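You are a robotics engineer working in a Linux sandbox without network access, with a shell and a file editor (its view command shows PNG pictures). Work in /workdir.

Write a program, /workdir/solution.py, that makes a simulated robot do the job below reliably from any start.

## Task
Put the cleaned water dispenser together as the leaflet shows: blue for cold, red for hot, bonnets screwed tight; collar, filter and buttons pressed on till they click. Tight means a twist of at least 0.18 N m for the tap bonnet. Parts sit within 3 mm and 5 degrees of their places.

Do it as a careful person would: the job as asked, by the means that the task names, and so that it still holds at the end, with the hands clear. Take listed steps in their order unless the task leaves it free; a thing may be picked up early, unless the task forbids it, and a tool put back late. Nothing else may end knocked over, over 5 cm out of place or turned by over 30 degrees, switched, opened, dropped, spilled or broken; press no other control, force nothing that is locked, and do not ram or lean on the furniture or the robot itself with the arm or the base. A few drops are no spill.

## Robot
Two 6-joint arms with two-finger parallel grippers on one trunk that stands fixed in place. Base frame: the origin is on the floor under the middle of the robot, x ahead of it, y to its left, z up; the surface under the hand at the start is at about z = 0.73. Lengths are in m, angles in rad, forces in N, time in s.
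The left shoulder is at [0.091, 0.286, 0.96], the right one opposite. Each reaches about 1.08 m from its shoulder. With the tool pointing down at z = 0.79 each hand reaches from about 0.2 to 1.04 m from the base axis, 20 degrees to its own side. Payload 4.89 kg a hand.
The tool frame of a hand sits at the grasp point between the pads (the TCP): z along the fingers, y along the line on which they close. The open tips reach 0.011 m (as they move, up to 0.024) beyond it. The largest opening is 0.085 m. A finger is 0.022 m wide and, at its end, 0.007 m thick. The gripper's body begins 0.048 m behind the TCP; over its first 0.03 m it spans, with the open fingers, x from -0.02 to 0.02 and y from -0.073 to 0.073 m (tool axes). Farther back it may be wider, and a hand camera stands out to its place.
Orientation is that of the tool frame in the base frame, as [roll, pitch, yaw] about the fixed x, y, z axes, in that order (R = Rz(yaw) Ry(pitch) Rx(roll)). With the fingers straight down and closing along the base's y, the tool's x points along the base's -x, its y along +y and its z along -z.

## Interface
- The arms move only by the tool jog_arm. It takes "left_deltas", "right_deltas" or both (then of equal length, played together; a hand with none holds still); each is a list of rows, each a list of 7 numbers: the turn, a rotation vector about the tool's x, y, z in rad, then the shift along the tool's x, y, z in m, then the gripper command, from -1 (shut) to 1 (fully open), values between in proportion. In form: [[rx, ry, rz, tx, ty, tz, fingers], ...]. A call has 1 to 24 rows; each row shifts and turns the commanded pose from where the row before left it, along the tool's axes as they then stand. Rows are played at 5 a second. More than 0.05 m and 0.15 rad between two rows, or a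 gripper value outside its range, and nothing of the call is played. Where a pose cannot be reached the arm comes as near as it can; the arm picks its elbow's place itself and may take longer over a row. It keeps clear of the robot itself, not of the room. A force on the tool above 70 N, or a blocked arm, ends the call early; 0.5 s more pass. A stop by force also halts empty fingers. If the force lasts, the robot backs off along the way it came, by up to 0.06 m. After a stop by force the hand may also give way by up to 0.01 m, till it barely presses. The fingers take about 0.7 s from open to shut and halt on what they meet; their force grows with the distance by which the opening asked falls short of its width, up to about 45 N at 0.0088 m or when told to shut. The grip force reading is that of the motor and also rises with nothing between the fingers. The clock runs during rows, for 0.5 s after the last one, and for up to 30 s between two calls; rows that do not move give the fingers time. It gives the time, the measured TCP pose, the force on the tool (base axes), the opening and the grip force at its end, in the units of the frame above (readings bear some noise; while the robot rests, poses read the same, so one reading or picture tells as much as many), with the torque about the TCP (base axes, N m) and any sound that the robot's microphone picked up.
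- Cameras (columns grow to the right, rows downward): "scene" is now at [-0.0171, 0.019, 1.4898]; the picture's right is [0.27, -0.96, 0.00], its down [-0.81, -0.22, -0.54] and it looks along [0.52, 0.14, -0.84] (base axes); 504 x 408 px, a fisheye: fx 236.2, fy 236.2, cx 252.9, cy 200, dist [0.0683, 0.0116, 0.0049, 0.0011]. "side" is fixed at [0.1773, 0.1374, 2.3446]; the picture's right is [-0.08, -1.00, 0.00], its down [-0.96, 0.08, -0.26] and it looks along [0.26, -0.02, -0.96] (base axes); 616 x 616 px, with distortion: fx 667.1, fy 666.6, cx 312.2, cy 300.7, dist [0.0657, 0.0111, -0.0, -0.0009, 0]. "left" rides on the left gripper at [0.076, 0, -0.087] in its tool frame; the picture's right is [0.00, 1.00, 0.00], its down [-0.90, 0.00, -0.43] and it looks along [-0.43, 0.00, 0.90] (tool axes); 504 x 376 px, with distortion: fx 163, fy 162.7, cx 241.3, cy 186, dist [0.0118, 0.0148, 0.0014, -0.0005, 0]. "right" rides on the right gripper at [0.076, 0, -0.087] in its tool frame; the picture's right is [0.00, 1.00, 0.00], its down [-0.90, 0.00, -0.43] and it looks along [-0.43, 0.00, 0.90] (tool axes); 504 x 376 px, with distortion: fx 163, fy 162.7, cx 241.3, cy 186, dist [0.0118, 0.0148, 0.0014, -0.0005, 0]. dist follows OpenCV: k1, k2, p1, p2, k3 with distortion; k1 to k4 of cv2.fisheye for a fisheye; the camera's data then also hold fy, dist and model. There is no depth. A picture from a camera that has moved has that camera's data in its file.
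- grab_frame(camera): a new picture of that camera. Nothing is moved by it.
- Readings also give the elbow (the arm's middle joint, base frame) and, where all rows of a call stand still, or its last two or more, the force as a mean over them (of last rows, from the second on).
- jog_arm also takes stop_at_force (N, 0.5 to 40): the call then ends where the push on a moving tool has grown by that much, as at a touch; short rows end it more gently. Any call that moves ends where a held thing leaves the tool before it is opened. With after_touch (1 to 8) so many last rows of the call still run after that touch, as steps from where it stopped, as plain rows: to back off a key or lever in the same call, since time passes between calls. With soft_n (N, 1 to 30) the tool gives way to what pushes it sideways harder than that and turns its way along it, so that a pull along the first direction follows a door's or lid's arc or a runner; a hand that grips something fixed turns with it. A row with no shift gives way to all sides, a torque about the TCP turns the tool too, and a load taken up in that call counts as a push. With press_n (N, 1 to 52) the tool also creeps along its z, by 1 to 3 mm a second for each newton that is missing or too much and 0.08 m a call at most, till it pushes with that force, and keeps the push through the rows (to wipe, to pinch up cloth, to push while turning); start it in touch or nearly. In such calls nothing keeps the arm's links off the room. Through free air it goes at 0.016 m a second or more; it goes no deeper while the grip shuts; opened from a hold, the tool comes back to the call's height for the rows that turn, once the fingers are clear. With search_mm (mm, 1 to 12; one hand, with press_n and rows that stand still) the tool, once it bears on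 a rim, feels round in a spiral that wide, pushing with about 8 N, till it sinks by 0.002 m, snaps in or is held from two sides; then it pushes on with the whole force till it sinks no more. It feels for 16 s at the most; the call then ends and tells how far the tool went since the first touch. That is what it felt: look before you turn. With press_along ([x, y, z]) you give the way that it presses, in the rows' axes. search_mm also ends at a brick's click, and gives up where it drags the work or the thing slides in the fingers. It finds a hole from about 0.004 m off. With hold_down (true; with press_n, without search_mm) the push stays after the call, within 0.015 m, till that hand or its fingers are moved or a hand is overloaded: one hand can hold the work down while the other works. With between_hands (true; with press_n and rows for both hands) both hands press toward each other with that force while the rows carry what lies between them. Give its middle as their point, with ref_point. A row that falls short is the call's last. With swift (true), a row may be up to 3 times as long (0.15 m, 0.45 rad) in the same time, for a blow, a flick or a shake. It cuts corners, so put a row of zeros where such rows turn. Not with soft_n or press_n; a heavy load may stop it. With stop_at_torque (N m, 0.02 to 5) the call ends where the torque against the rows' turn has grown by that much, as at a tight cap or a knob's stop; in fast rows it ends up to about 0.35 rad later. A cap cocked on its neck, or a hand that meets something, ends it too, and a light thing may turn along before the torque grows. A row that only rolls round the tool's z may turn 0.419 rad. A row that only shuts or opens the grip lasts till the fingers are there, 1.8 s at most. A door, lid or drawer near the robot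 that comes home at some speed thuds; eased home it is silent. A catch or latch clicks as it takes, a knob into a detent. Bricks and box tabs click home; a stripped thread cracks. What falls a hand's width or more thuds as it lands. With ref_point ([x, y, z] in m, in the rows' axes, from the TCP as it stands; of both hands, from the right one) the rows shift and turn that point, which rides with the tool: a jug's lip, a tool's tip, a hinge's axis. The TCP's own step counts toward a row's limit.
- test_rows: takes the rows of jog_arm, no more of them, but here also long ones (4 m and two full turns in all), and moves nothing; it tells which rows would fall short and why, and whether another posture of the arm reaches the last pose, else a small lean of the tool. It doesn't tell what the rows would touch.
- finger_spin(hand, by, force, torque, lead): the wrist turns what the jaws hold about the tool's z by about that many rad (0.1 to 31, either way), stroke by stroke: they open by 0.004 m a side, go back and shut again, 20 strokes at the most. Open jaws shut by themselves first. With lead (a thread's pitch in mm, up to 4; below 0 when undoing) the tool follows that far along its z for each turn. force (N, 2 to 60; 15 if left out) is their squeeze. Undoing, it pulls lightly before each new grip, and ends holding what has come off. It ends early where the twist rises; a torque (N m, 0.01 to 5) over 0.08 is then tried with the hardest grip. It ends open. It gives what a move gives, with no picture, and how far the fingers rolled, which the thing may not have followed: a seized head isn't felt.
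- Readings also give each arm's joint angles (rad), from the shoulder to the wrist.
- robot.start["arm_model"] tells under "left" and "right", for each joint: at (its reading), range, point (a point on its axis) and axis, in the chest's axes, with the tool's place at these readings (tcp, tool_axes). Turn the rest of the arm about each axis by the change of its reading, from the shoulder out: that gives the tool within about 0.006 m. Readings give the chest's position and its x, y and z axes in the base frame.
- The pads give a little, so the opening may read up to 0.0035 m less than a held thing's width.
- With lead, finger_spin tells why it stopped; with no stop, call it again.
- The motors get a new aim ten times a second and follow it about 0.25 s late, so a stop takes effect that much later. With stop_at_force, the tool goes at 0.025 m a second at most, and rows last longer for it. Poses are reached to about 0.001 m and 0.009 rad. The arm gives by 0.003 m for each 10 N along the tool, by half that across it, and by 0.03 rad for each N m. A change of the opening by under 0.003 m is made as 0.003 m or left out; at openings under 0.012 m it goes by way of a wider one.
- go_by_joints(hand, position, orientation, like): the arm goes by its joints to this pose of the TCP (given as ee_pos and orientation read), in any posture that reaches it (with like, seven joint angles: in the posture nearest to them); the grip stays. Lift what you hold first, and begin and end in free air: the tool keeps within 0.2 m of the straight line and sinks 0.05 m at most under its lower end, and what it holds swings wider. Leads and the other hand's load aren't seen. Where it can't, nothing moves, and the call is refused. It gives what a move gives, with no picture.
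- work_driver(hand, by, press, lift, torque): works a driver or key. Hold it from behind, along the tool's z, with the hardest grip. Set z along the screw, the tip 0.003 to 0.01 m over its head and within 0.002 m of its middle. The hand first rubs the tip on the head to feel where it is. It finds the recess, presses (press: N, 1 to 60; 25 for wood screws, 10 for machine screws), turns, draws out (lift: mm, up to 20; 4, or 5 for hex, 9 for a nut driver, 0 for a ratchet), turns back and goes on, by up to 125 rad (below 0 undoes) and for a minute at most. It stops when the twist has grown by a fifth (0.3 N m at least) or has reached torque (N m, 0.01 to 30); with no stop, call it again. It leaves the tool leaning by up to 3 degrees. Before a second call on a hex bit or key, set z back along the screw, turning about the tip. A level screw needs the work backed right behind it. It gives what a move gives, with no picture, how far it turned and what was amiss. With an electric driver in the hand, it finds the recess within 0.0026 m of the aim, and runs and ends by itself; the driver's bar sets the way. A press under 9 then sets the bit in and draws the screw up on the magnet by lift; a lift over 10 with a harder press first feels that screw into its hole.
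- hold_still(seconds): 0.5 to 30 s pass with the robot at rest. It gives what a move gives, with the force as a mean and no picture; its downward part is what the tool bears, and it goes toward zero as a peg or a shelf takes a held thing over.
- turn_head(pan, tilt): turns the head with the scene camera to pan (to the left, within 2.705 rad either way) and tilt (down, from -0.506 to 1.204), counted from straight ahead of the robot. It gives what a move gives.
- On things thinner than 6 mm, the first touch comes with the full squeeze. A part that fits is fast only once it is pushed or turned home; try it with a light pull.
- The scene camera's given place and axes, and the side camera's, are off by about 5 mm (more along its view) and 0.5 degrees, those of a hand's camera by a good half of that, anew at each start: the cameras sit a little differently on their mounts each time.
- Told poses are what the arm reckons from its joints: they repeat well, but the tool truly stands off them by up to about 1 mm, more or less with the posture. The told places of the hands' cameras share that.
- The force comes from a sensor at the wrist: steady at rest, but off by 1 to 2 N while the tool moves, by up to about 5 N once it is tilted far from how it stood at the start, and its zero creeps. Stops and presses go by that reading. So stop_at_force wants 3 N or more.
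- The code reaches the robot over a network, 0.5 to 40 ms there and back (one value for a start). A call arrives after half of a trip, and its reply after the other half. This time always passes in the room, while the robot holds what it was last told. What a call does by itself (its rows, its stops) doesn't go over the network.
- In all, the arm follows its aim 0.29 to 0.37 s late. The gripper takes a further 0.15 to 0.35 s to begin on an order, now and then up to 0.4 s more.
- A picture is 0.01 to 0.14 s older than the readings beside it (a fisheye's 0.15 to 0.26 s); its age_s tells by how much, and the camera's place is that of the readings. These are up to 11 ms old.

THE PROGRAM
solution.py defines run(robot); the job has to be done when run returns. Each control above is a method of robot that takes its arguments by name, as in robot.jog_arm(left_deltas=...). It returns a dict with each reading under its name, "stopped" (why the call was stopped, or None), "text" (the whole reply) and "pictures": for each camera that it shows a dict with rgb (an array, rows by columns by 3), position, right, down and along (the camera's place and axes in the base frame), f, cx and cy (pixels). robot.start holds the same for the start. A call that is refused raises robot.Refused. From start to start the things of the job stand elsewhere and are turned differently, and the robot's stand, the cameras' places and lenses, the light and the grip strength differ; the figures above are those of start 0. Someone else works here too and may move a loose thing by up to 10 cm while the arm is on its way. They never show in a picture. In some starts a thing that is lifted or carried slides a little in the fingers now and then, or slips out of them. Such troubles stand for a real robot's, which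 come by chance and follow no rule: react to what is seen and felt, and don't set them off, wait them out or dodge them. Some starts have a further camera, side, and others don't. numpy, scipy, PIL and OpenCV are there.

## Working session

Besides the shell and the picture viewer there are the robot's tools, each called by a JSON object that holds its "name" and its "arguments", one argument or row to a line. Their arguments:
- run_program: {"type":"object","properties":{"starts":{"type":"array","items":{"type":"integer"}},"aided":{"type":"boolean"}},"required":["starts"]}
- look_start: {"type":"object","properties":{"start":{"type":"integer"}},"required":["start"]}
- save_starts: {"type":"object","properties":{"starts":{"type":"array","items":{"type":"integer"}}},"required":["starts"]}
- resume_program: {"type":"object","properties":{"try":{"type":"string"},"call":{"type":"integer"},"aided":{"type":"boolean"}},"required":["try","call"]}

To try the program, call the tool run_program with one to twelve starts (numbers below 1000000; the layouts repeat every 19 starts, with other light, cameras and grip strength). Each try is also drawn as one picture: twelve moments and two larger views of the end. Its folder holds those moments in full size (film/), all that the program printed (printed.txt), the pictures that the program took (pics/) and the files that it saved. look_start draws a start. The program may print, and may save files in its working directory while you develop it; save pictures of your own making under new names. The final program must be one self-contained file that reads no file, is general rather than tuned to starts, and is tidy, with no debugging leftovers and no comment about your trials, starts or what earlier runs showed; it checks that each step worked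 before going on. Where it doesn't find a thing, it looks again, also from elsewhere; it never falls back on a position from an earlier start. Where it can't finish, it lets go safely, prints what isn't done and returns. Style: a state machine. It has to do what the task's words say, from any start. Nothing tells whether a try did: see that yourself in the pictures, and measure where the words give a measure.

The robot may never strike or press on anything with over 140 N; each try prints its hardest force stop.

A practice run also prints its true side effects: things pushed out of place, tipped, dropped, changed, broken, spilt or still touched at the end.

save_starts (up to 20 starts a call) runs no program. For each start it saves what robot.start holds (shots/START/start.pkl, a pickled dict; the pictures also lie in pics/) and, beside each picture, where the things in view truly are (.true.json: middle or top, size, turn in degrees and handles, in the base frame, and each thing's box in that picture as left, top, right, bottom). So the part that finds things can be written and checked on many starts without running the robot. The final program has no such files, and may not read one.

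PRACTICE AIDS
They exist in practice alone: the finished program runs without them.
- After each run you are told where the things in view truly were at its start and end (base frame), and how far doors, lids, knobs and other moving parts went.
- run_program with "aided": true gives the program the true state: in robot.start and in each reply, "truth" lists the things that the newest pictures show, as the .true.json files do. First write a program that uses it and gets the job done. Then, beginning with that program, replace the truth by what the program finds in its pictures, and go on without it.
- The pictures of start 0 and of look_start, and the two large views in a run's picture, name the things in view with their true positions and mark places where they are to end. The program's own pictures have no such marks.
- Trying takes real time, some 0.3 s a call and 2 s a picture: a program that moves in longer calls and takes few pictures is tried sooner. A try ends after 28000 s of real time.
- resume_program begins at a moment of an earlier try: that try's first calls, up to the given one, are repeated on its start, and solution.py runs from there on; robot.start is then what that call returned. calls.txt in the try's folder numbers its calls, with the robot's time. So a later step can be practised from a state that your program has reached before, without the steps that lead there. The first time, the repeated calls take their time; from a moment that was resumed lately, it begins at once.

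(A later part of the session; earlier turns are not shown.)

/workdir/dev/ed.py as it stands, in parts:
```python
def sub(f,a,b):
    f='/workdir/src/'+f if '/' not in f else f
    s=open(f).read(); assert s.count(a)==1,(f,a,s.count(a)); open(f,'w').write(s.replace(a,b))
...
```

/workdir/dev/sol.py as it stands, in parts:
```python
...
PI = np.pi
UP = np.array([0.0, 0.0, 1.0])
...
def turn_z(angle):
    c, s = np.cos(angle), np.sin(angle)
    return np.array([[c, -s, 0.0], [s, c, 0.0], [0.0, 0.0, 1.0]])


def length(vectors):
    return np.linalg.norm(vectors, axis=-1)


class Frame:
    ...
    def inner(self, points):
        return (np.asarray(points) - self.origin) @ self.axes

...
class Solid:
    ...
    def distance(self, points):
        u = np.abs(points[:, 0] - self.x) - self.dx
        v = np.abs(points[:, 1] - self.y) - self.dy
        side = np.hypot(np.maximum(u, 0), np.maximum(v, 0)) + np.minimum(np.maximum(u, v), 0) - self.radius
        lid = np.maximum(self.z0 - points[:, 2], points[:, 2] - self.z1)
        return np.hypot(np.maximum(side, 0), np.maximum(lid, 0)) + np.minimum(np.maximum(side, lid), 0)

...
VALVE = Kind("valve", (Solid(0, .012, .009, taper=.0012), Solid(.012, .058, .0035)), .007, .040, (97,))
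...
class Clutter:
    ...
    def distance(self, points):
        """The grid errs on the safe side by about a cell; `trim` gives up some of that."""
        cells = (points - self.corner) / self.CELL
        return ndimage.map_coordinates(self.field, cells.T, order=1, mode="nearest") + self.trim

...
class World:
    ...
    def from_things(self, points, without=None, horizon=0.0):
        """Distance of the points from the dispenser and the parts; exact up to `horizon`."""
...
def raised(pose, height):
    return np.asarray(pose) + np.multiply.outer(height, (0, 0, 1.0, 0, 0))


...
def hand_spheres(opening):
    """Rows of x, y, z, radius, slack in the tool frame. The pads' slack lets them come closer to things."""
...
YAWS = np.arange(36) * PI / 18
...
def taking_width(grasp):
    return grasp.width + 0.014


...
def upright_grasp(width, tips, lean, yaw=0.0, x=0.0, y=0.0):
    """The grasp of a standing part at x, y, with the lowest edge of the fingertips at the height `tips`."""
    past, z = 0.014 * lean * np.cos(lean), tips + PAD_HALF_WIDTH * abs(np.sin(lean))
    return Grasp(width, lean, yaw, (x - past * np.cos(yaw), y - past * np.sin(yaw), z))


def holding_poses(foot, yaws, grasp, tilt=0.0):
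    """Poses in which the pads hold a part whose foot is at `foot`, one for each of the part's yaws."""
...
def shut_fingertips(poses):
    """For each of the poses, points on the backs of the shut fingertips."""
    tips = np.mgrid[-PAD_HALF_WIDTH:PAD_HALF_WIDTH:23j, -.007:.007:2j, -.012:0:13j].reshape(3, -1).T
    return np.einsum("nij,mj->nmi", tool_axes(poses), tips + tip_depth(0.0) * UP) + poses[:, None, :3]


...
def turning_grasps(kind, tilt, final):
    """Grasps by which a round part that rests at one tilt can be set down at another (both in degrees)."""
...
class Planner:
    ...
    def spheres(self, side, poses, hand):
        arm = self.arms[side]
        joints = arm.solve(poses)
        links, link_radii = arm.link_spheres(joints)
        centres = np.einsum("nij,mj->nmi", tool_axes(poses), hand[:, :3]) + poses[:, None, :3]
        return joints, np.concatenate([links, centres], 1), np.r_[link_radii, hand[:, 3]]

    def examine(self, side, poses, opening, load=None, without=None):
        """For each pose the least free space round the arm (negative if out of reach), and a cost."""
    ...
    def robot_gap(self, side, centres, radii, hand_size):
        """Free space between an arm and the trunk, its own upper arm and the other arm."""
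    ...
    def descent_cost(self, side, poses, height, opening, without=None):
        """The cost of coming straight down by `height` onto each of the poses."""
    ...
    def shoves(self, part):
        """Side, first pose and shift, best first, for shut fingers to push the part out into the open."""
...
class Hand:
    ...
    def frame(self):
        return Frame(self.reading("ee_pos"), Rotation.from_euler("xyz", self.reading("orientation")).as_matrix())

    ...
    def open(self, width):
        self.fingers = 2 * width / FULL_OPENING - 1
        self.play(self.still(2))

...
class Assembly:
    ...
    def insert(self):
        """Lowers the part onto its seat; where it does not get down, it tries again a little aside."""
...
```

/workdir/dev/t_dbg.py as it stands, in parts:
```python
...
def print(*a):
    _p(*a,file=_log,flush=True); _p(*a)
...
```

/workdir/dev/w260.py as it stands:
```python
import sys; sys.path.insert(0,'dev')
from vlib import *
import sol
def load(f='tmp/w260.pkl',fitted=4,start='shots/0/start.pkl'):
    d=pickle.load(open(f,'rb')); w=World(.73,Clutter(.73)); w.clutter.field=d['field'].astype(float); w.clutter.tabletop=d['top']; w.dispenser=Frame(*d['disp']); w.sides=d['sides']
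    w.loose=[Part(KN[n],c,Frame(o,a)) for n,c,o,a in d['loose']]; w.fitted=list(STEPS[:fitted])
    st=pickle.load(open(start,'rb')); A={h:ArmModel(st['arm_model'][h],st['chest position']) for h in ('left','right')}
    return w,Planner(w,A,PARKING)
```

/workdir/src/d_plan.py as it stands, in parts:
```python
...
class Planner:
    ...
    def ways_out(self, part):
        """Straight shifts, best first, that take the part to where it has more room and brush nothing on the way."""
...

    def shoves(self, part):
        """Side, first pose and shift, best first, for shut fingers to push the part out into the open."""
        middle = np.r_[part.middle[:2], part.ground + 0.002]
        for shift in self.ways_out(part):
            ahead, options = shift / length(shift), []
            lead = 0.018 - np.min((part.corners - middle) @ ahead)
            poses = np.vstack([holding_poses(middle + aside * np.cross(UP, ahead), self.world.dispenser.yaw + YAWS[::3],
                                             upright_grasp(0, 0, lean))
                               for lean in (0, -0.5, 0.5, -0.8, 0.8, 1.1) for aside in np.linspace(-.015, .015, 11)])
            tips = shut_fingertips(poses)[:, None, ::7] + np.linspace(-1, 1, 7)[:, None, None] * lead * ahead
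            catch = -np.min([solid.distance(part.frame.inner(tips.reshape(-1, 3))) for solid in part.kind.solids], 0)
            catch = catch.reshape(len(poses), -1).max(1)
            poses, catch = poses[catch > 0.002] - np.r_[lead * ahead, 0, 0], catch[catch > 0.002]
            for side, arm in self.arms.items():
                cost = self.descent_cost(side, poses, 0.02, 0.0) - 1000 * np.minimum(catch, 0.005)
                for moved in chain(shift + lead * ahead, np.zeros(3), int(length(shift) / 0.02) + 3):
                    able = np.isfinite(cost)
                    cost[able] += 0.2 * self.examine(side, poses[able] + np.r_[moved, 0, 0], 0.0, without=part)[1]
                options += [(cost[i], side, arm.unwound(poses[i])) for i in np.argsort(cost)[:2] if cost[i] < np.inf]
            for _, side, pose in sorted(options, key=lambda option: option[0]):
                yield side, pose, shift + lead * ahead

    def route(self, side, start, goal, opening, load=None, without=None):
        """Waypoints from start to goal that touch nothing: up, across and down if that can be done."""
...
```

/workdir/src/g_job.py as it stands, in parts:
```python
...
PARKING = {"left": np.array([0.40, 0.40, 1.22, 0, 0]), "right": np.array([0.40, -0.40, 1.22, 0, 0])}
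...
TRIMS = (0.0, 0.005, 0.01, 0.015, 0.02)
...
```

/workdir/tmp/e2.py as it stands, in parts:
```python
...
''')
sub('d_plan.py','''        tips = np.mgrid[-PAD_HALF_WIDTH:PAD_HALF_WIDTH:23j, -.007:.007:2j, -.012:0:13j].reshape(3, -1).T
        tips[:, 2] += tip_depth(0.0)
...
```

```bash
cd /workdir && cat dev/mc3.py | head -50; cat > dev/m31.py <<'E'
import sys; sys.path.insert(0,'dev')
from w260 import *
w,P=load(); part=[p for p in w.loose if p.kind is VALVE][0]
print(part.frame.origin,w.dispenser.inner(part.frame.origin))
def why(side,pose,op):
    hand=hand_spheres(round(op,3)); j,c,r=P.spheres(side,pose[None],hand); c=c[0]
    a=w.clutter.distance(c)-r; b=w.from_things(c,part,r+.06)-r; t=c[:,2]-.73-r; n=len(r)-len(hand)
    f=lambda g:(round(g.min()*1e3,1),('link%d'%g.argmin() if g.argmin()<n else (hand[g.argmin()-n,:3]*1e3).round().tolist()))
    return 'ease %.2f'%j['ease'][0],'clutter',f(a),'things',f(b),'table',f(t),'robot %.3f'%P.robot_gap(side,c[None],r,len(hand))[0]
w.clutter.trim=0.01
for g in turning_grasps(VALVE,97,97):
    pose=holding_poses(part.frame.origin,[part.frame.yaw],g,part.frame.tilt)[0]
    if abs(pose[4])<.4: continue
    for side in ('left',):
        print(round(g.width*1e3),np.degrees(pose[3:]).round(),(np.array(g.tip)*1e3).round(),side,*why(side,pose,taking_width(g)))
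E
python dev/m31.py
```

```text
from mc import *
def ledge_cases(count,seed):
    rng=np.random.default_rng(seed); W=worlds(); keys=sorted(W)
    for i in range(count):
        lay=keys[(i*2+seed)%len(keys)]; w,P,d=load_world(W[lay]); k=int(rng.choice(range(3,11)))
        for s in STEPS[:k+1]: w.loose.remove(next(p for p in w.loose if p.kind is s.kind and p.colour==s.colour))
        w.fitted=list(STEPS[:k]); s=STEPS[k]
        while True:
            xy=w.dispenser.outer((rng.uniform(.11,.183),rng.uniform(-.08,.08),0))[:2]
            tilt=np.radians(rng.choice([0,*s.kind.tilts,*s.kind.tilts]) if s.kind is not VALVE else 97)
            fr=s.kind.resting(*xy,.734,rng.uniform(-PI,PI),tilt); pts=fr.outer(np.vstack([so.corners for so in s.kind.solids]))
            if dispenser_distance(w.dispenser.inner(pts)).min()>-1e-6: break
        part=Part(s.kind,s.colour,fr,foot_known=True); w.loose.append(part)
        yield i,lay,w,P,s,part
if __name__=='__main__':
  ok=collections.Counter()
  for i,lay,w,P,s,part in ledge_cases(int(sys.argv[1]),int(sys.argv[2])):
    t=time.time(); txt=f"{i} lay {lay} {s.label} tilt {round(np.degrees(part.frame.tilt))} yaw {round(np.degrees(wrap(part.frame.yaw-w.dispenser.yaw)))} at {(w.dispenser.inner(part.middle)[:2]*1e3).round()}"; res='none'
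    w.clutter.trim=.01
    for plan,p in itertools.islice(P.carries(s,[part],3.5),4):
        if P.route(plan.side,PARKING[plan.side],raised(plan.pick,HOVER),taking_width(plan.grasp)): res='take'; txt+=f' yaw/lean {np.degrees([wrap(plan.pick[3]-w.dispenser.yaw),plan.pick[4]]).round()}'; break
        res='no route'
    if res!='take':
        for side,pose,shift in itertools.islice(P.shoves(part),3):
            if P.route(side,PARKING[side],raised(pose,.02),0.0): res='shove'; txt+=f' yaw/lean {np.degrees([wrap(pose[3]-w.dispenser.yaw),pose[4]]).round()} shift {(shift@w.dispenser.axes*1e3).round()[:2]}'; break
            res='shove no route'
    ok[res]+=1; print(res,txt,f'{time.time()-t:.0f}s',flush=True)
  print(ok)
[ 0.61 -0.01  0.74] [-0.13 -0.06  0.01]
18 [-58. -60.] [-5.  0. 14.] left ease -0.59 clutter (np.float64(14.5), [-7.0, -28.0, -3.0]) things (np.float64(2.7), [-11.0, 23.0, 24.0]) table (np.float64(-19.0), [82.0, -6.0, -100.0]) robot 0.084
18 [122.  60.] [-5.  0. 14.] left ease -0.59 clutter (np.float64(14.5), [7.0, 28.0, -3.0]) things (np.float64(2.7), [11.0, -23.0, 24.0]) table (np.float64(4.7), [-11.0, -16.0, 24.0]) robot 0.084
7 [-58. -60.] [-7.  0. 50.] left ease -0.54 clutter (np.float64(4.8), [8.0, -44.0, -41.0]) things (np.float64(-9.3), [-8.0, 40.0, -34.0]) table (np.float64(-21.4), [82.0, -6.0, -100.0]) robot 0.084
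7 [122.  60.] [-7.  0. 50.] left ease -0.54 clutter (np.float64(4.8), [-8.0, 44.0, -41.0]) things (np.float64(-9.3), [8.0, -40.0, -34.0]) table (np.float64(1.9), [-11.0, -11.0, 24.0]) robot 0.084
18 [-58. -45.] [-2.  0. 14.] left ease -0.18 clutter (np.float64(13.0), [7.0, -28.0, -3.0]) things (np.float64(0.7), [-8.0, 45.0, -35.0]) table (np.float64(3.6), [11.0, -16.0, 24.0]) robot 0.084
18 [122.  45.] [-2.  0. 14.] left ease -0.18 clutter (np.float64(13.0), [-7.0, 28.0, -3.0]) things (np.float64(0.7), [8.0, -45.0, -35.0]) table (np.float64(3.6), [-11.0, -16.0, 24.0]) robot 0.084
7 [-58. -45.] [-4.  0. 40.] left ease -0.14 clutter (np.float64(8.4), [8.0, -47.0, -48.0]) things (np.float64(-12.4), [-8.0, 59.0, -69.0]) table (np.float64(2.0), [11.0, -11.0, 24.0]) robot 0.084
7 [122.  45.] [-4.  0. 40.] left ease -0.14 clutter (np.float64(8.4), [-8.0, 47.0, -48.0]) things (np.float64(-12.4), [8.0, -59.0, -69.0]) table (np.float64(2.0), [-11.0, -11.0, 24.0]) robot 0.084
18 [-58. -30.] [ 0.  0. 13.] left ease 0.23 clutter (np.float64(12.7), [-8.0, -51.0, -49.0]) things (np.float64(-9.1), [-8.0, 60.0, -71.0]) table (np.float64(4.2), [11.0, -16.0, 24.0]) robot 0.084
18 [122.  30.] [ 0.  0. 13.] left ease 0.23 clutter (np.float64(12.7), [8.0, 51.0, -49.0]) things (np.float64(-9.1), [8.0, -60.0, -71.0]) table (np.float64(4.2), [-11.0, -16.0, 24.0]) robot 0.084
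7 [-58. -30.] [-1.  0. 34.] left ease 0.25 clutter (np.float64(9.9), [8.0, -55.0, -62.0]) things (np.float64(-19.9), [-8.0, 59.0, -69.0]) table (np.float64(2.0), [11.0, -11.0, 24.0]) robot 0.084
7 [122.  30.] [-1.  0. 34.] left ease 0.25 clutter (np.float64(9.9), [-8.0, 55.0, -62.0]) things (np.float64(-19.9), [8.0, -59.0, -69.0]) table (np.float64(2.0), [-11.0, -11.0, 24.0]) robot 0.084
18 [-58.  30.] [1. 0. 0.] left ease 0.68 clutter (np.float64(17.1), [7.0, -23.0, 6.0]) things (np.float64(-41.8), [8.0, 57.0, -64.0]) table (np.float64(4.8), [-11.0, -16.0, 24.0]) robot 0.084
18 [122. -30.] [1. 0. 0.] left ease 0.26 clutter (np.float64(17.1), [-7.0, 23.0, 6.0]) things (np.float64(-41.8), [-8.0, -57.0, -64.0]) table (np.float64(4.8), [11.0, -16.0, 24.0]) robot 0.084
7 [-58.  30.] [ 0.  0. 25.] left ease 0.63 clutter (np.float64(25.4), [11.0, -18.0, 24.0]) things (np.float64(-25.6), [7.0, 36.0, -27.0]) table (np.float64(2.1), [-11.0, -11.0, 24.0]) robot 0.084
7 [122. -30.] [ 0.  0. 25.] left ease 0.25 clutter (np.float64(25.4), [-11.0, 18.0, 24.0]) things (np.float64(-25.6), [-7.0, -36.0, -27.0]) table (np.float64(2.1), [11.0, -11.0, 24.0]) robot 0.084
18 [-58.  45.] [ 0.  0. -2.] left ease 0.33 clutter (np.float64(17.8), [7.0, -23.0, 6.0]) things (np.float64(-35.1), [8.0, 48.0, -42.0]) table (np.float64(3.6), [-11.0, -16.0, 24.0]) robot 0.084
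18 [122. -45.] [ 0.  0. -2.] left ease 0.17 clutter (np.float64(17.8), [-7.0, 23.0, 6.0]) things (np.float64(-35.1), [-8.0, -48.0, -42.0]) table (np.float64(3.6), [11.0, -16.0, 24.0]) robot 0.084
7 [-58.  45.] [-2.  0. 23.] left ease -0.01 clutter (np.float64(27.2), [7.0, -14.0, 20.0]) things (np.float64(-19.7), [7.0, 31.0, -18.0]) table (np.float64(2.0), [-11.0, -11.0, 24.0]) robot 0.084
7 [122. -45.] [-2.  0. 23.] left ease -0.01 clutter (np.float64(27.2), [-7.0, 14.0, 20.0]) things (np.float64(-19.7), [-7.0, -31.0, -18.0]) table (np.float64(2.0), [11.0, -11.0, 24.0]) robot 0.084
18 [-58.  60.] [-2.  0. -3.] left ease -0.20 clutter (np.float64(17.0), [-7.0, -23.0, 6.0]) things (np.float64(-30.4), [8.0, 45.0, -35.0]) table (np.float64(3.8), [-11.0, -16.0, 24.0]) robot 0.084
18 [122. -60.] [-2.  0. -3.] left ease -0.20 clutter (np.float64(17.0), [7.0, 23.0, 6.0]) things (np.float64(-30.4), [-8.0, -45.0, -35.0]) table (np.float64(-19.9), [82.0, -6.0, -100.0]) robot 0.084
7 [-58.  60.] [-3.  0. 18.] left ease -0.20 clutter (np.float64(25.7), [0.0, -14.0, 20.0]) things (np.float64(-22.7), 'link21') table (np.float64(1.9), [-11.0, -11.0, 24.0]) robot 0.084
7 [122. -60.] [-3.  0. 18.] left ease -0.20 clutter (np.float64(25.7), [0.0, 14.0, 20.0]) things (np.float64(-22.7), 'link21') table (np.float64(-21.5), [82.0, -6.0, -100.0]) robot 0.084
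```

```bash
cd /workdir && cat dev/mc.py | head -60; cat > dev/m32.py <<'E'
import sys; sys.path.insert(0,'dev')
from w260 import *
w,P=load(); part=[p for p in w.loose if p.kind is VALVE][0]
full=P.ways_out
for w.clutter.trim in (0,.01):
  for s in full(part):
    for L in (.01,.02,.03,.05,.08):
        if L>length(s)+1e-6: continue
        P.ways_out=lambda part:[s*L/length(s)]
        r=[(sd,(p[:3]*1e3).round(),np.degrees(p[3:]).round()) for sd,p,h in itertools.islice(P.shoves(part),2)]
        print(w.clutter.trim,(s[:2]*1e3).round(),L,r)
E
python dev/m32.py; nproc
```

```text
import sys; sys.path.insert(0,'/workdir/dev')
from vlib import *
import re,collections
def worlds():
    out={}
    for f in sorted(glob.glob('/workdir/runs/*/world_0[12]*_search.pk')):
        n=int(re.findall(r'start(\d+)',f)[0])
        if n<1000 and len(pickle.load(open(f,'rb'))['loose'])==13: out[n%19]=f
    return out
def cases(count,seed=0,far=.10,steps=range(2,11)):
    rng=np.random.default_rng(seed); W=worlds(); keys=sorted(W)
    for i in range(count):
        lay=keys[i%len(keys)]; w,P,d=load_world(W[lay]); k=int(rng.choice(list(steps)))
        for s in STEPS[:k+1]: w.loose.remove(next(p for p in w.loose if p.kind is s.kind and p.colour==s.colour))
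        w.fitted=list(STEPS[:k]); s=STEPS[k]
        touching=rng.random()<.3
        while True:
            xy=w.dispenser.outer((rng.uniform(-.25,.3),rng.uniform(-.25,.25),0))[:2]
            tilt=np.radians(rng.choice([0,*s.kind.tilts,*s.kind.tilts,*s.kind.tilts]))
            fr=s.kind.resting(*xy,.73,rng.uniform(-PI,PI),tilt); pts=fr.outer(np.vstack([so.corners for so in s.kind.solids]))
            gap=dispenser_distance(w.dispenser.inner(pts)).min()
            if 0<gap<(.003 if touching else far) and w.from_things(pts,horizon=.01).min()>0 and w.clutter.distance(pts).min()>0 and w.clutter.inland(xy)[0]>.02: break
        part=Part(s.kind,s.colour,fr,foot_known=True); w.loose.append(part)
        yield i,lay,w,P,s,part,gap
def regular(w,P,s,part):
    for trim in (0,.01,.02):
        w.clutter.trim=trim
        for plan,p in itertools.islice(P.carries(s,[part],3.5),1): return trim
    return None
if __name__=='__main__':
    res=[]
    for i,lay,w,P,s,part,gap in cases(int(sys.argv[1]),int(sys.argv[2])):
        t=time.time(); r=regular(w,P,s,part); res.append((i,gap,r is not None))
        if r is None: print(i,'lay',lay,s.label,'tilt',round(np.degrees(part.frame.tilt)),'gap',round(gap*1e3),'at',(w.dispenser.inner(part.middle)[:2]*1e3).round(),'yaw',round(np.degrees(wrap(part.frame.yaw-w.dispenser.yaw))),f'{time.time()-t:.0f}s',flush=True)
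    pickle.dump(res,open(f'/workdir/tmp/mc{sys.argv[2]}.pk','wb')); R=np.array(res)
    for a,b in ((0,.003),(.003,.02),(.02,.04),(.04,.07),(.07,.1)):
        m=(R[:,1]>=a)&(R[:,1]<b); print(a,b,m.sum(),R[m,2].mean().round(2))
0 [-65. 113.] 0.01 []
0 [-65. 113.] 0.02 []
0 [-65. 113.] 0.03 []
0 [-65. 113.] 0.05 []
0 [-65. 113.] 0.08 []
0 [-156.   90.] 0.01 []
0 [-156.   90.] 0.02 []
0 [-156.   90.] 0.03 []
0 [-156.   90.] 0.05 []
0 [-156.   90.] 0.08 []
0 [ 50. -87.] 0.01 []
0 [ 50. -87.] 0.02 []
0 [ 50. -87.] 0.03 []
0 [ 50. -87.] 0.05 []
0 [ 50. -87.] 0.08 []
0.01 [-65. 113.] 0.01 []
0.01 [-65. 113.] 0.02 []
0.01 [-65. 113.] 0.03 []
0.01 [-65. 113.] 0.05 []
0.01 [-65. 113.] 0.08 []
0.01 [-138.   80.] 0.01 [('left', array([656., -70., 759.]), array([ 90., -29.]))]
0.01 [-138.   80.] 0.02 []
0.01 [-138.   80.] 0.03 []
0.01 [-138.   80.] 0.05 []
0.01 [-138.   80.] 0.08 []
0.01 [ 50. -87.] 0.01 [('left', array([592.,  11., 759.]), array([-30., -29.])), ('left', array([590.,  10., 759.]), array([-30., -29.]))]
0.01 [ 50. -87.] 0.02 []
0.01 [ 50. -87.] 0.03 []
0.01 [ 50. -87.] 0.05 []
0.01 [ 50. -87.] 0.08 []
0.01 [-5. -9.] 0.01 []
0.01 [-9. -5.] 0.01 []
0.01 [ -0. -40.] 0.01 [('left', array([610.,  18., 759.]), array([-30., -29.])), ('left', array([613.,  18., 759.]), array([-30., -29.]))]
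0.01 [ -0. -40.] 0.02 [('left', array([610.,  18., 759.]), array([-30., -29.])), ('left', array([613.,  18., 759.]), array([-30., -29.]))]
0.01 [ -0. -40.] 0.03 []
0.01 [-10.   0.] 0.01 []
2
```

```bash
cd /workdir && cat > dev/m33.py <<'E'
import sys; sys.path.insert(0,'dev')
from w260 import *
w,P=load(); part=[p for p in w.loose if p.kind is VALVE][0]
w.clutter.trim=.01
middle=np.r_[part.middle[:2],part.ground+.002]
for yaw in np.arange(24)*PI/12:
    ahead=turn_z(yaw)[:,0]; lead=0.012-np.min((part.corners-middle)@ahead); t=time.time()
    poses=np.vstack([holding_poses(middle+aside*np.cross(UP,ahead),YAWS,upright_grasp(0,0,lean)) for lean in np.arange(-.8,1.25,.2) for aside in np.linspace(-.025,.025,11)])
    tips=shut_fingertips(poses)[:,None,::7]+np.linspace(-1,1,7)[:,None,None]*lead*ahead
    catch=-np.min([s.distance(part.frame.inner(tips.reshape(-1,3))) for s in part.kind.solids],0).reshape(len(poses),-1).max(1)
    poses=poses[catch>.002]-np.r_[lead*ahead,0,0]
    for side in P.arms:
        cost=P.descent_cost(side,poses,.02,0.0); ok=poses[np.isfinite(cost)]; n0=len(ok); best=None
        for d in np.arange(.01,.15,.01):
            if not len(ok): break
            ok=ok[np.isfinite(P.examine(side,ok+np.r_[d*ahead,0,0],0.0,without=part)[1])]
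            if len(ok): best=(round(d*1e3),len(ok),(ok[0,:2]*1e3).round(),np.degrees(ok[0,3:]).round())
        if n0: print(round(np.degrees(yaw)),side,'lead',round(lead*1e3),n0,best,f'{time.time()-t:.0f}s',flush=True)
E
python dev/m33.py
```

```text
(no output)
```

```bash
cd /workdir && sed -i 's/lead=0.012-/lead=0.018-/' dev/m33.py && time python dev/m33.py
```

```text
real	0m9.341s
user	0m13.447s
sys	0m1.229s
```

```bash
cd /workdir && sed -i 's/        if n0: print/        if yaw in (0,PI) or n0: print/; s/,n0,best,/,len(poses),n0,best,/; s/np.arange(-.8,1.25,.2)/np.arange(-.8,1.25,.1)/' dev/m33.py && time python dev/m33.py
```

```text
0 left lead 40 0 0 None 1s
0 right lead 40 0 0 None 1s
180 left lead 36 0 0 None 1s
180 right lead 36 0 0 None 1s
real	0m19.764s
user	0m20.952s
sys	0m4.492s
```

```bash
cd /workdir && sed -i 's/reshape(len(poses),-1).max(1)/reshape(len(poses),-1).min(1)/; s/np.arange(-.8,1.25,.1)/np.arange(-.8,1.25,.2)/; s/if yaw in (0,PI) or n0/if n0/' dev/m33.py && time python dev/m33.py
```

```text
0 left lead 40 3701 52 (10, 21, array([588., -55.]), array([120., -46.])) 1s
0 right lead 40 3701 37 (40, 1, array([590., -57.]), array([300.,  57.])) 1s
15 left lead 34 3996 75 (40, 1, array([599., -71.]), array([110., -34.])) 1s
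15 right lead 34 3996 80 (40, 9, array([600., -73.]), array([110., -46.])) 1s
30 left lead 28 3888 109 (20, 13, array([614., -76.]), array([100., -46.])) 1s
30 right lead 28 3888 104 (30, 5, array([615., -76.]), array([110., -46.])) 1s
45 left lead 28 4179 132 (20, 10, array([621., -75.]), array([ 90., -34.])) 1s
45 right lead 28 4179 128 (20, 24, array([623., -78.]), array([100., -46.])) 1s
60 left lead 35 3850 154 (20, 13, array([619., -75.]), array([ 90., -34.])) 1s
60 right lead 35 3850 159 (20, 37, array([621., -78.]), array([100., -46.])) 1s
75 left lead 40 3716 218 (30, 8, array([617., -78.]), array([ 80., -34.])) 1s
75 right lead 40 3716 234 (30, 24, array([620., -81.]), array([100., -46.])) 1s
90 left lead 44 3424 244 (70, 1, array([618., -71.]), array([320., -34.])) 1s
90 right lead 44 3424 261 (50, 1, array([603., -88.]), array([290.,  57.])) 1s
105 left lead 47 2835 184 (50, 3, array([629., -84.]), array([ 80., -34.])) 1s
105 right lead 47 2835 210 (50, 3, array([630., -91.]), array([290.,  57.])) 1s
120 left lead 47 2476 99 (50, 3, array([638., -84.]), array([ 90., -34.])) 1s
120 right lead 47 2476 138 (60, 1, array([638., -92.]), array([290.,  57.])) 1s
135 left lead 47 2747 37 (60, 1, array([650., -78.]), array([ 90., -34.])) 1s
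135 right lead 47 2747 63 (60, 1, array([654., -84.]), array([290.,  57.])) 1s
150 left lead 45 3367 12 (60, 1, array([656., -73.]), array([100., -34.])) 1s
150 right lead 45 3367 29 (70, 3, array([658., -76.]), array([110., -46.])) 1s
165 right lead 42 3621 1 None 1s
240 left lead 38 3727 1 (10, 1, array([614.,  16.]), array([350., -34.])) 1s
255 left lead 43 3643 15 (40, 1, array([611.,  17.]), array([340., -23.])) 1s
270 left lead 47 3392 36 (70, 3, array([605.,  17.]), array([330., -23.])) 1s
270 right lead 47 3392 2 None 1s
285 left lead 48 2800 69 (70, 1, array([598.,  15.]), array([330., -23.])) 1s
285 right lead 48 2800 12 (10, 2, array([588.,  19.]), array([290., -46.])) 1s
300 left lead 48 2468 69 (40, 3, array([588.,   8.]), array([320., -23.])) 1s
300 right lead 48 2468 14 (10, 6, array([583.,  12.]), array([290., -46.])) 1s
315 left lead 48 2702 102 (30, 6, array([586.,   5.]), array([320., -23.])) 1s
315 right lead 48 2702 26 (20, 2, array([579.,   5.]), array([290., -46.])) 1s
330 left lead 47 3322 143 (30, 5, array([582.,  -1.]), array([320., -23.])) 1s
330 right lead 47 3322 61 (20, 3, array([572., -12.]), array([290., -46.])) 1s
345 left lead 44 3555 88 (20, 5, array([578.,  -9.]), array([300., -34.])) 1s
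345 right lead 44 3555 43 (10, 12, array([576., -16.]), array([290., -46.])) 1s
real	0m28.924s
user	0m32.085s
sys	0m2.690s
```

```bash
cd /workdir && cat dev/from.sh dev/t_from.py dev/t_res.py dev/t_resume.py dev/ed.py dev/build.py; grep -n "test_rows\|jog_arm\|grab" runs/057_start260/calls.txt | sed -n 222,246p | tr '\n' ';'; grep -n "def shove" -A14 src/g_job.py; grep -n "TRIMS =" -B8 -A5 src/g_job.py
```

```text
#!/bin/bash
cd /workdir; sed "s/@N@/$1/" dev/t_from.py > tmp/from.py; python dev/build.py dev/t_dbg.py tmp/from.py $2; python -c "import ast;ast.parse(open('solution.py').read())"

# ---- practice only: go on from a later step
ARM0={'left': {'at': [-0.22969, 0.19548, 0.0, 1.55579, 1.75126, 1.5708, -0.22951], 'range': [[-2.96706, 2.96706], [-1.65806, 1.95477], [0.0, 0.0], [0.03491, 2.86234], [-1.15192, 4.76475], [-2.96706, 2.96706], [-3.05433, 3.05433]], 'point': [[0.06, 0.42, 0.0], [0.0914, 0.2856, 0.0], [0.0914, 0.2856, 0.0], [0.142, 0.432, 0.4169], [0.5175, 0.5198, 0.3465], [0.5464, 0.3961, 0.3465], [0.6438, 0.4189, 0.2466]], 'axis': [[0.0, 0.0, -1.0], [-0.2277, 0.9737, 0.0], [0.0, 0.0, 0.0], [-0.2277, 0.9737, 0.0], [0.2277, -0.9737, 0.0], [0.9737, 0.2277, 0.0001], [-0.0001, 0.0, 1.0]], 'slides': [0.0, 0.0, 0.0, 0.0, 0.0, 0.0, 0.0], 'tcp': [0.6438, 0.4189, 0.1045], 'tool_axes': [[-1.0, -0.0001, -0.0001], [-0.0001, 1.0, 0.0], [0.0001, 0.0, -1.0]]}, 'right': {'at': [0.3173, 0.1693, 0.0, 1.58616, 1.75702, 1.57062, 0.31556], 'range': [[-2.96706, 2.96706], [-1.65806, 1.95477], [0.0, 0.0], [0.03491, 2.86234], [-1.15192, 4.76475], [-2.96706, 2.96706], [-3.05433, 3.05433]], 'point': [[0.06, -0.42, 0.0], [0.017, -0.2889, 0.0], [0.017, -0.2889, 0.0], [0.1259, -0.391, 0.4189], [0.492, -0.2708, 0.347], [0.4524, -0.1501, 0.347], [0.5475, -0.1189, 0.2471]], 'axis': [[0.0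, 0.0, 1.0], [-0.312, 0.9501, 0.0], [0.0, 0.0, 0.0], [-0.312, 0.9501, 0.0], [0.312, -0.9501, 0.0], [-0.9501, -0.312, -0.0015], [0.0014, 0.0006, -1.0]], 'slides': [0.0, 0.0, 0.0, 0.0, 0.0, 0.0, 0.0], 'tcp': [0.5477, -0.1188, 0.1051], 'tool_axes': [[-1.0, -0.0017, -0.0014], [-0.0017, 1.0, 0.0006], [0.0014, 0.0006, -1.0]]}}
_oi=Assembly.__init__
def _init(self,robot):
    robot.start.setdefault('arm_model',ARM0); _oi(self,robot)
Assembly.__init__=_init
_fd=Sight.find_dispenser
def _find(self,views):
    _fd(self,views); self.world.fitted=self.world.fitted or list(STEPS[:@N@])
Sight.find_dispenser=_find

# ---- practice only: interrupt screwing and pressing once, to exercise resume
_done=set()
_tw=Assembly.twist
def twist(self,axis):
    if self.step.label=='cold bonnet' and self.turned>7 and 'b' not in _done: _done.add('b'); raise Trouble('interrupted on purpose')
    return _tw(self,axis)
Assembly.twist=twist
_pr=Assembly.press
def press(self):
    if self.step.label in('hot button','collar') and self.step.label not in _done: _done.add(self.step.label); self.let_go(0.0); raise Trouble('interrupted on purpose')
    return _pr(self)
Assembly.press=press
_old_init=Link.__init__
def _init(s,robot):
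    _old_init(s,robot)
    if 'arm_model' not in robot.start:
        robot.start['arm_model']=ARM0
    s.reply=robot.hold_still(seconds=0.5)
Link.__init__=_init
ARM0={'left': {'at': [-0.22969, 0.19548, 0.0, 1.55579, 1.75126, 1.5708, -0.22951], 'range': [[-2.96706, 2.96706], [-1.65806, 1.95477], [0.0, 0.0], [0.03491, 2.86234], [-1.15192, 4.76475], [-2.96706, 2.96706], [-3.05433, 3.05433]], 'point': [[0.06, 0.42, 0.0], [0.0914, 0.2856, 0.0], [0.0914, 0.2856, 0.0], [0.142, 0.432, 0.4169], [0.5175, 0.5198, 0.3465], [0.5464, 0.3961, 0.3465], [0.6438, 0.4189, 0.2466]], 'axis': [[0.0, 0.0, -1.0], [-0.2277, 0.9737, 0.0], [0.0, 0.0, 0.0], [-0.2277, 0.9737, 0.0], [0.2277, -0.9737, 0.0], [0.9737, 0.2277, 0.0001], [-0.0001, 0.0, 1.0]], 'slides': [0.0, 0.0, 0.0, 0.0, 0.0, 0.0, 0.0], 'tcp': [0.6438, 0.4189, 0.1045], 'tool_axes': [[-1.0, -0.0001, -0.0001], [-0.0001, 1.0, 0.0], [0.0001, 0.0, -1.0]]}, 'right': {'at': [0.3173, 0.1693, 0.0, 1.58616, 1.75702, 1.57062, 0.31556], 'range': [[-2.96706, 2.96706], [-1.65806, 1.95477], [0.0, 0.0], [0.03491, 2.86234], [-1.15192, 4.76475], [-2.96706, 2.96706], [-3.05433, 3.05433]], 'point': [[0.06, -0.42, 0.0], [0.017, -0.2889, 0.0], [0.017, -0.2889, 0.0], [0.1259, -0.391, 0.4189], [0.492, -0.2708, 0.347], [0.4524, -0.1501, 0.347], [0.5475, -0.1189, 0.2471]], 'axis': [[0.0, 0.0, 1.0], [-0.312, 0.9501, 0.0], [0.0, 0.0, 0.0], [-0.312, 0.9501, 0.0], [0.312, -0.9501, 0.0], [-0.9501, -0.312, -0.0015], [0.0014, 0.0006, -1.0]], 'slides': [0.0, 0.0, 0.0, 0.0, 0.0, 0.0, 0.0], 'tcp': [0.5477, -0.1188, 0.1051], 'tool_axes': [[-1.0, -0.0017, -0.0014], [-0.0017, 1.0, 0.0006], [0.0014, 0.0006, -1.0]]}}
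def sub(f,a,b):
    f='/workdir/src/'+f if '/' not in f else f
    s=open(f).read(); assert s.count(a)==1,(f,a,s.count(a)); open(f,'w').write(s.replace(a,b))
def between(f,a,b,new):
    f='/workdir/src/'+f if '/' not in f else f
    s=open(f).read(); assert s.count(a)==1,(f,a,s.count(a)); i=s.index(a); j=s.index(b,i+1) if b else len(s); open(f,'w').write(s[:i]+new+s[j:])
import glob,sys
parts=sorted(glob.glob('/workdir/src/*.py'))
src=''.join(open(f).read() for f in parts)
extra=''.join(open(f).read() for f in sys.argv[1:])
open('/workdir/solution.py','w').write(src+('\n\n'+extra if extra else ''))
open('/workdir/dev/sol.py','w').write(src)
222:222 426.0 s jog_arm;223:223 426.0 s grab_frame;224:224 426.1 s test_rows;225:225 431.6 s jog_arm;226:226 432.4 s jog_arm;227:227 432.5 s grab_frame;228:228 432.5 s test_rows;229:229 435.8 s jog_arm;230:230 435.8 s grab_frame;231:231 435.9 s test_rows;232:232 440.2 s jog_arm;233:233 440.2 s test_rows;234:234 443.3 s jog_arm;235:235 443.3 s grab_frame;236:236 443.4 s test_rows;237:237 446.7 s jog_arm;238:238 446.7 s grab_frame;239:239 446.7 s test_rows;240:240 452.2 s jog_arm;241:241 453.1 s jog_arm;242:242 453.1 s grab_frame;243:243 453.2 s test_rows;244:244 456.1 s jog_arm;245:245 456.1 s grab_frame;246:246 456.1 s test_rows;231:    def shove(self):
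232-        """The part lies where the fingers cannot get round it, so they push it out into the open."""
233-        for self.world.clutter.trim in TRIMS[:3]:
234-            for side, pose, shift in itertools.islice(self.planner.shoves(self.part), 8):
235-                if self.bring_fingertips(side, pose):
236-                    DEBUG("shove", side, np.degrees(pose[3:]), self.world.dispenser.inner(pose[:3]) * 1e3, shift @ self.world.dispenser.axes * 1e3)
237-                    self.hand.feel(shift)
238-                    self.hand.feel(-0.005 * shift / length(shift))
239-                    self.retreat = raised(self.hand.pose, 0.02)
240-                    return self.recover
241-        raise Trouble("no way to take the part")
242-
243-    def tip_back(self):
244-        """The pan has fallen on its side. The fingers push its upper rim, so that it tips onto its bottom."""
245-        pan, views = self.part, []
6-
7-PARKING = {"left": np.array([0.40, 0.40, 1.22, 0, 0]), "right": np.array([0.40, -0.40, 1.22, 0, 0])}
8-TABLE = 0.73
9-LEAD = 0.0015 / (2 * PI)
10-TIGHT, FIRM = 0.33, 0.25  # the twist that a bonnet is given, and the least that it must show
11-MOST_TROUBLES = 8
12-MOST_CARRIES = 16
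13-MOST_STROKES = 80
14:TRIMS = (0.0, 0.005, 0.01, 0.015, 0.02)
15-# Where a part is tried on its seat in turn: along the pads and across them.
16-TRIES = 0.001 * np.array([(0, 0), (-2.5, 0), (2.5, 0), (0, 2), (0, -2), (-4.5, 0), (4.5, 0)])
17-# The grille is laid on the pan's rim this far toward the hand, so that a push from that end makes it drop in.
18-GRILLE_SHORT = 0.004
19-# How far beyond its seat a pan or a grille is pushed in turn till it sits.
```

```bash
cd /workdir && python - <<'E'
import sys; sys.path.insert(0,'dev')
from ed import *
sub('d_plan.py','''    def shoves(self, part):
        """Side, first pose and shift, best first, for shut fingers to push the part out into the open."""
        middle = np.r_[part.middle[:2], part.ground + 0.002]
        for shift in self.ways_out(part):
            ahead, options = shift / length(shift), []
''','''    def shoves(self, part, most):
        """Side, first pose and shift, best first, for shut fingers to push the part up to `most` toward the open."""
        middle = np.r_[part.middle[:2], part.ground + 0.002]
        for way in self.ways_out(part):
            ahead, shift, options = way / length(way), way * min(1.0, most / length(way)), []
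''')
sub('g_job.py','''        """The part lies where the fingers cannot get round it, so they push it out into the open."""
        for self.world.clutter.trim in TRIMS[:3]:
            for side, pose, shift in itertools.islice(self.planner.shoves(self.part), 8):
''','''        """The part lies where the fingers cannot get round it, so they push it into the open, if need be by stages."""
        for most, self.world.clutter.trim in itertools.product(SHOVES, TRIMS[:3]):
            for side, pose, shift in itertools.islice(self.planner.shoves(self.part, most), 8):
''')
sub('g_job.py','''TRIMS = (0.0, 0.005, 0.01, 0.015, 0.02)
''','''TRIMS = (0.0, 0.005, 0.01, 0.015, 0.02)
SHOVES = (0.3, 0.04, 0.01, 0.001)  # how far a part is pushed at one go: the first of these for which there is room
''')
E
bash dev/from.sh 4; cat dev/t_dbg.py | head -60; cat > dev/m34.py <<'E'
import sys; sys.path.insert(0,'dev')
from w260 import *
w,P=load(); part=[p for p in w.loose if p.kind is VALVE][0]
for most,w.clutter.trim in itertools.product(SHOVES,TRIMS[:3]):
    print(most,w.clutter.trim,[(s,(p[:2]*1e3).round(),np.degrees(p[3:]).round(),(h[:2]*1e3).round(),bool(P.route(s,PARKING[s],raised(p,.02),0.0))) for s,p,h in itertools.islice(P.shoves(part,most),3)])
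E
python dev/m34.py
```

```text
import pickle, time as _time
np.set_printoptions(precision=1,suppress=True,linewidth=170)
_p=print; _log=open('log.txt','w'); G=dict(truth=None,n=0,state='',job=None,t0=_time.process_time())
def print(*a):
    _p(*a,file=_log,flush=True); _p(*a)
def log(*a): _p(*a,file=_log,flush=True)
def _picture(self):
    r=self.link.robot.grab_frame(camera=self.side); p=r['pictures'][self.side]; G['truth']=r.get('truth'); G['D']=_dtruth() or G.get('D'); G['n']+=1; job=G['job']
    if G['state']!='debug' or G.get('save'):
        pickle.dump({'pic':dict(p,rgb=cv2.imencode('.jpg',p['rgb'][...,::-1],[cv2.IMWRITE_JPEG_QUALITY,97,cv2.IMWRITE_JPEG_SAMPLING_FACTOR,cv2.IMWRITE_JPEG_SAMPLING_FACTOR_444])[1]),'truth':G['truth'],'mounts':job.sight.mounts,'woods':job.sight.woods,'dispenser':job.world.dispenser and (job.world.dispenser.origin,job.world.dispenser.axes),
                 'held':job.held and (job.held.origin,job.held.axes),'fitted':len(job.world.fitted),'loose':[(q.kind.name,q.colour,q.frame.origin,q.frame.axes) for q in job.world.loose],
                 'read':{k:v for k,v in self.link.reply.items() if k not in('pictures','truth','arm_model')}},open(f"{G['n']:03d}_{G.get('save') or G['state']}_{job.step.kind.name}.pkl",'wb'))
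    return p
Hand.picture=_picture
def _near(kind,at):
    c=[t for t in G['truth'] or () if t['name'].split()[-1]==kind.name]
    return min(c,key=lambda t:length(np.array(t['centre'])-at)) if c else None
def _dtruth():
    for t in G['truth'] or ():
        if 'dispenser' in t['name']:
            a=np.radians(t['yaw'])-PI/2; c=t['centre']; return Frame.level(c[0]-.045*np.cos(a),c[1]-.045*np.sin(a),0.73,a)
def _peek(job,save=None):
    st=G['state']; G['state']='debug'; G['save']=save; job.hand.picture(); G['state']=st; G['save']=None
def _dump(job,tag):
    w=job.world; F=lambda f:f and (f.origin,f.axes)
    pickle.dump(dict(field=np.packbits(w.clutter.field<0),tabletop=w.clutter.tabletop.astype(np.float16),sides=w.sides,dispenser=F(w.dispenser),fitted=len(w.fitted),loose=[(q.kind.name,q.colour,*F(q.frame)) for q in w.loose],
       poses={s:h.pose for s,h in job.hands.items()},held=F(job.held),start={k:job.link.robot.start[k] for k in('arm_model','chest position')}),open(f"world_{G['n']:03d}_{tag}.pk",'wb'))
def DEBUG(tag,*a,job=None,part=None):
    job=G['job']=job or G['job']; aided='truth' in job.link.robot.start
    if tag=='state':
        last,G['state']=G['state'],a[0]; t=round(job.link.reply['time'])
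        if last=='search':
            _dump(job,'search'); D=_dtruth()
            log('SEARCHED t',t,'views',len(job.views),'parts',len(job.world.loose),'D err',D and D.inner(job.world.dispenser.origin)*1e3,[f'{q.kind.name[:3]}{round(np.degrees(q.frame.tilt)) or ""} {q.score:.2f}' for q in job.world.loose],{s:m*1e3 for s,m in job.sight.mounts.items()},[w*100 for w in job.sight.woods.values()])
        if a[0]=='inspect': pl=job.plan; log(job.step.label,'t',t,'cpu',round(_time.process_time()-G['t0']),pl.side,'cost',round(pl.cost,1),'lean',round(np.degrees(pl.pick[4])),round(np.degrees(pl.place[4])),f'SPOT {job.part.kind.name} {job.part.middle[:2]*100} tilt {np.degrees(job.part.frame.tilt):.0f} -> {pl.spot.origin[:2]*100} tilt {np.degrees(pl.spot.tilt):.0f} w {pl.grasp.width*1e3:.0f}' if pl.spot else '')
        if a[0]=='choose' and last=='set_down' and job.carries in(2,5): _dump(job,'choose')
        if a[0]=='recover': _dump(job,'recover'); log('   in',last,'call',G['calls'],'pic',G['n'],'at t',t,'D',job.world.dispenser and job.world.dispenser.inner(job.hand.pose[:3])*1e3,'w',job.hand.width,job.link.sounds[-1:])
    elif tag=='follow':
        t=_near(part.kind,part.middle)
        log('   follow',*a[1:],'err',t and (part.middle-t['centre'])@job.hand.frame.axes*1e3,t and t['tilt'] or '')
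    elif tag in('held','aligned'):
        if aided:
            _peek(job,tag); c=job.carried; t=_near(c.kind,c.middle); D=_dtruth()
            if t: log('  ',tag,'true-believed (tool)',(t['centre']-c.middle)@job.hand.frame.axes*1e3,'tilt',t['tilt'],'true off seat (D)',(D.inner(t['centre'])-job.step.seat-job.step.short)[:2]*1e3 if D and tag=='aligned' else '')
    elif tag=='done':
        if aided:
            _peek(job,tag); k=job.step.kind; at=job.world.seat(job.step).origin+k.height/2*UP; t=_near(k,at); D=_dtruth()
            log('   DONE',t and D and (D.inner(t['centre'])-job.step.seat-k.height/2*UP)*1e3,'tilt',t and t['tilt'],job.link.sounds[job.quiet:])
    elif tag=='peek':
        if aided:
            _peek(job); G['D']=_dtruth() or G.get('D') or job.world.dispenser; S=G['D']@Frame.level(TAP_X,0,.004); g=_near(GRILLE,S.origin); p=_near(PAN,S.origin)
            if g and p: log('      grille-pan',(np.array(g['centre'])-p['centre']-(0,0,.014))@S.axes*1e3*(1,job.near_end,1),'tilt',g['tilt'],'yaw',(g['yaw']-p['yaw']+90)%180-90,'pan-seat',S.inner(p['centre'])[:2]*1e3*(1,job.near_end),'believed',S.inner(job.world.dispenser.outer((TAP_X,0,0)))[:2]*1e3*(1,job.near_end))
    elif tag=='no route':
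        _dump(job,'noroute'); log('   no route',a[0],a[1]*1e3,a[2]*1e3)
    else: log('  ',tag,*a)
_call=Link.call; _T0=_time.time()
class Watchdog(BaseException): pass
def _guarded(self,control,**k):
    G['calls']=G.get('calls',0)+1
    if G['calls']>1800 or G.get('n',0)>500: raise Watchdog('too long')
0.3 0.0 []
0.3 0.005 []
0.3 0.01 []
0.04 0.0 []
0.04 0.005 []
0.04 0.01 []
0.01 0.0 []
0.01 0.005 []
0.01 0.01 [('left', array([656., -70.]), array([ 90., -29.]), array([-48.,  28.]), True), ('left', array([592.,  11.]), array([-30., -29.]), array([ 29., -50.]), True), ('left', array([590.,  10.]), array([-30., -29.]), array([ 29., -50.]), True)]
0.001 0.0 [('right', array([644., -91.]), array([-60.,  63.]), array([-24.,  42.]), True), ('right', array([641., -92.]), array([-60.,  63.]), array([-24.,  42.]), True)]
0.001 0.005 [('left', array([634., -85.]), array([ 90., -29.]), array([-24.,  42.]), True), ('left', array([637., -84.]), array([ 90., -29.]), array([-24.,  42.]), True), ('right', array([644., -91.]), array([-60.,  63.]), array([-24.,  42.]), True)]
0.001 0.01 [('left', array([634., -85.]), array([ 90., -29.]), array([-24.,  42.]), True), ('left', array([637., -84.]), array([ 90., -29.]), array([-24.,  42.]), True), ('right', array([644., -91.]), array([-60.,  63.]), array([-24.,  42.]), True)]
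```

{"name": "resume_program", "arguments": {
  "try": "057_start260",
  "call": 226
}}

```text
start 260: the program ran to its end; ended at 2817 s after 1169 calls; force stops 0; side effects: none; picture: runs/058_start260/film.png
truly, at the start (base frame, m): tank baffle middle [0.81, -0.297, 0.756], turned -29.0 degrees; tap valve middle [0.719, 0.245, 0.759], turned -164.0 degrees; tap spring middle [0.926, -0.299, 0.742], turned 134.0 degrees; tap valve middle [0.581, 0.007, 0.759], turned 135.0 degrees; tap spring middle [0.713, -0.294, 0.742], turned -79.0 degrees; drip pan middle [0.807, -0.154, 0.742], turned 157.0 degrees; drip grille middle [0.844, 0.389, 0.741], turned 97.0 degrees; bottle collar middle [0.623, 0.368, 0.758], turned 57.0 degrees; air filter middle [0.601, 0.134, 0.743], turned -136.0 degrees; tap bonnet middle [0.92, 0.253, 0.74], turned -110.0 degrees; tap button middle [0.921, -0.221, 0.738], turned 129.0 degrees; tap bonnet middle [0.965, 0.086, 0.74], turned 57.0 degrees; tap button middle [0.797, 0.267, 0.738], turned 159.0 degrees; leaflet middle [0.488, -0.239, 0.863], turned 89.0 degrees; desk water dispenser middle [0.78, 0.05, 0.837], turned 90.0 degrees
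truly, at the end (base frame, m): tank baffle middle [0.734, 0.052, 0.886], turned 132.0 degrees; tap valve middle [0.881, 0.015, 0.891], turned 39.0 degrees; tap spring middle [0.88, 0.085, 0.888], turned -100.0 degrees; tap valve middle [0.881, 0.085, 0.891], turned -61.0 degrees; tap spring middle [0.882, 0.015, 0.888], turned 90.0 degrees; drip pan middle [0.88, 0.049, 0.746], turned -90.0 degrees; drip grille middle [0.88, 0.048, 0.76], turned 90.0 degrees; bottle collar middle [0.734, 0.051, 0.945], turned -100.0 degrees; air filter middle [0.807, 0.122, 0.948], turned 81.0 degrees; tap bonnet middle [0.881, 0.015, 0.895], turned -118.0 degrees; tap button middle [0.881, 0.015, 0.919], turned 27.0 degrees; tap bonnet middle [0.881, 0.085, 0.895], turned -35.0 degrees; tap button middle [0.881, 0.085, 0.919], turned -7.0 degrees; leaflet middle [0.486, -0.24, 0.863], turned 90.0 degrees
hot valve: the fingers met something
hot valve: the fingers met something
drip pan: it slipped out of the fingers
drip pan: it does not find the rail
drip pan: it slipped out of the fingers
The dispenser is put together.
```

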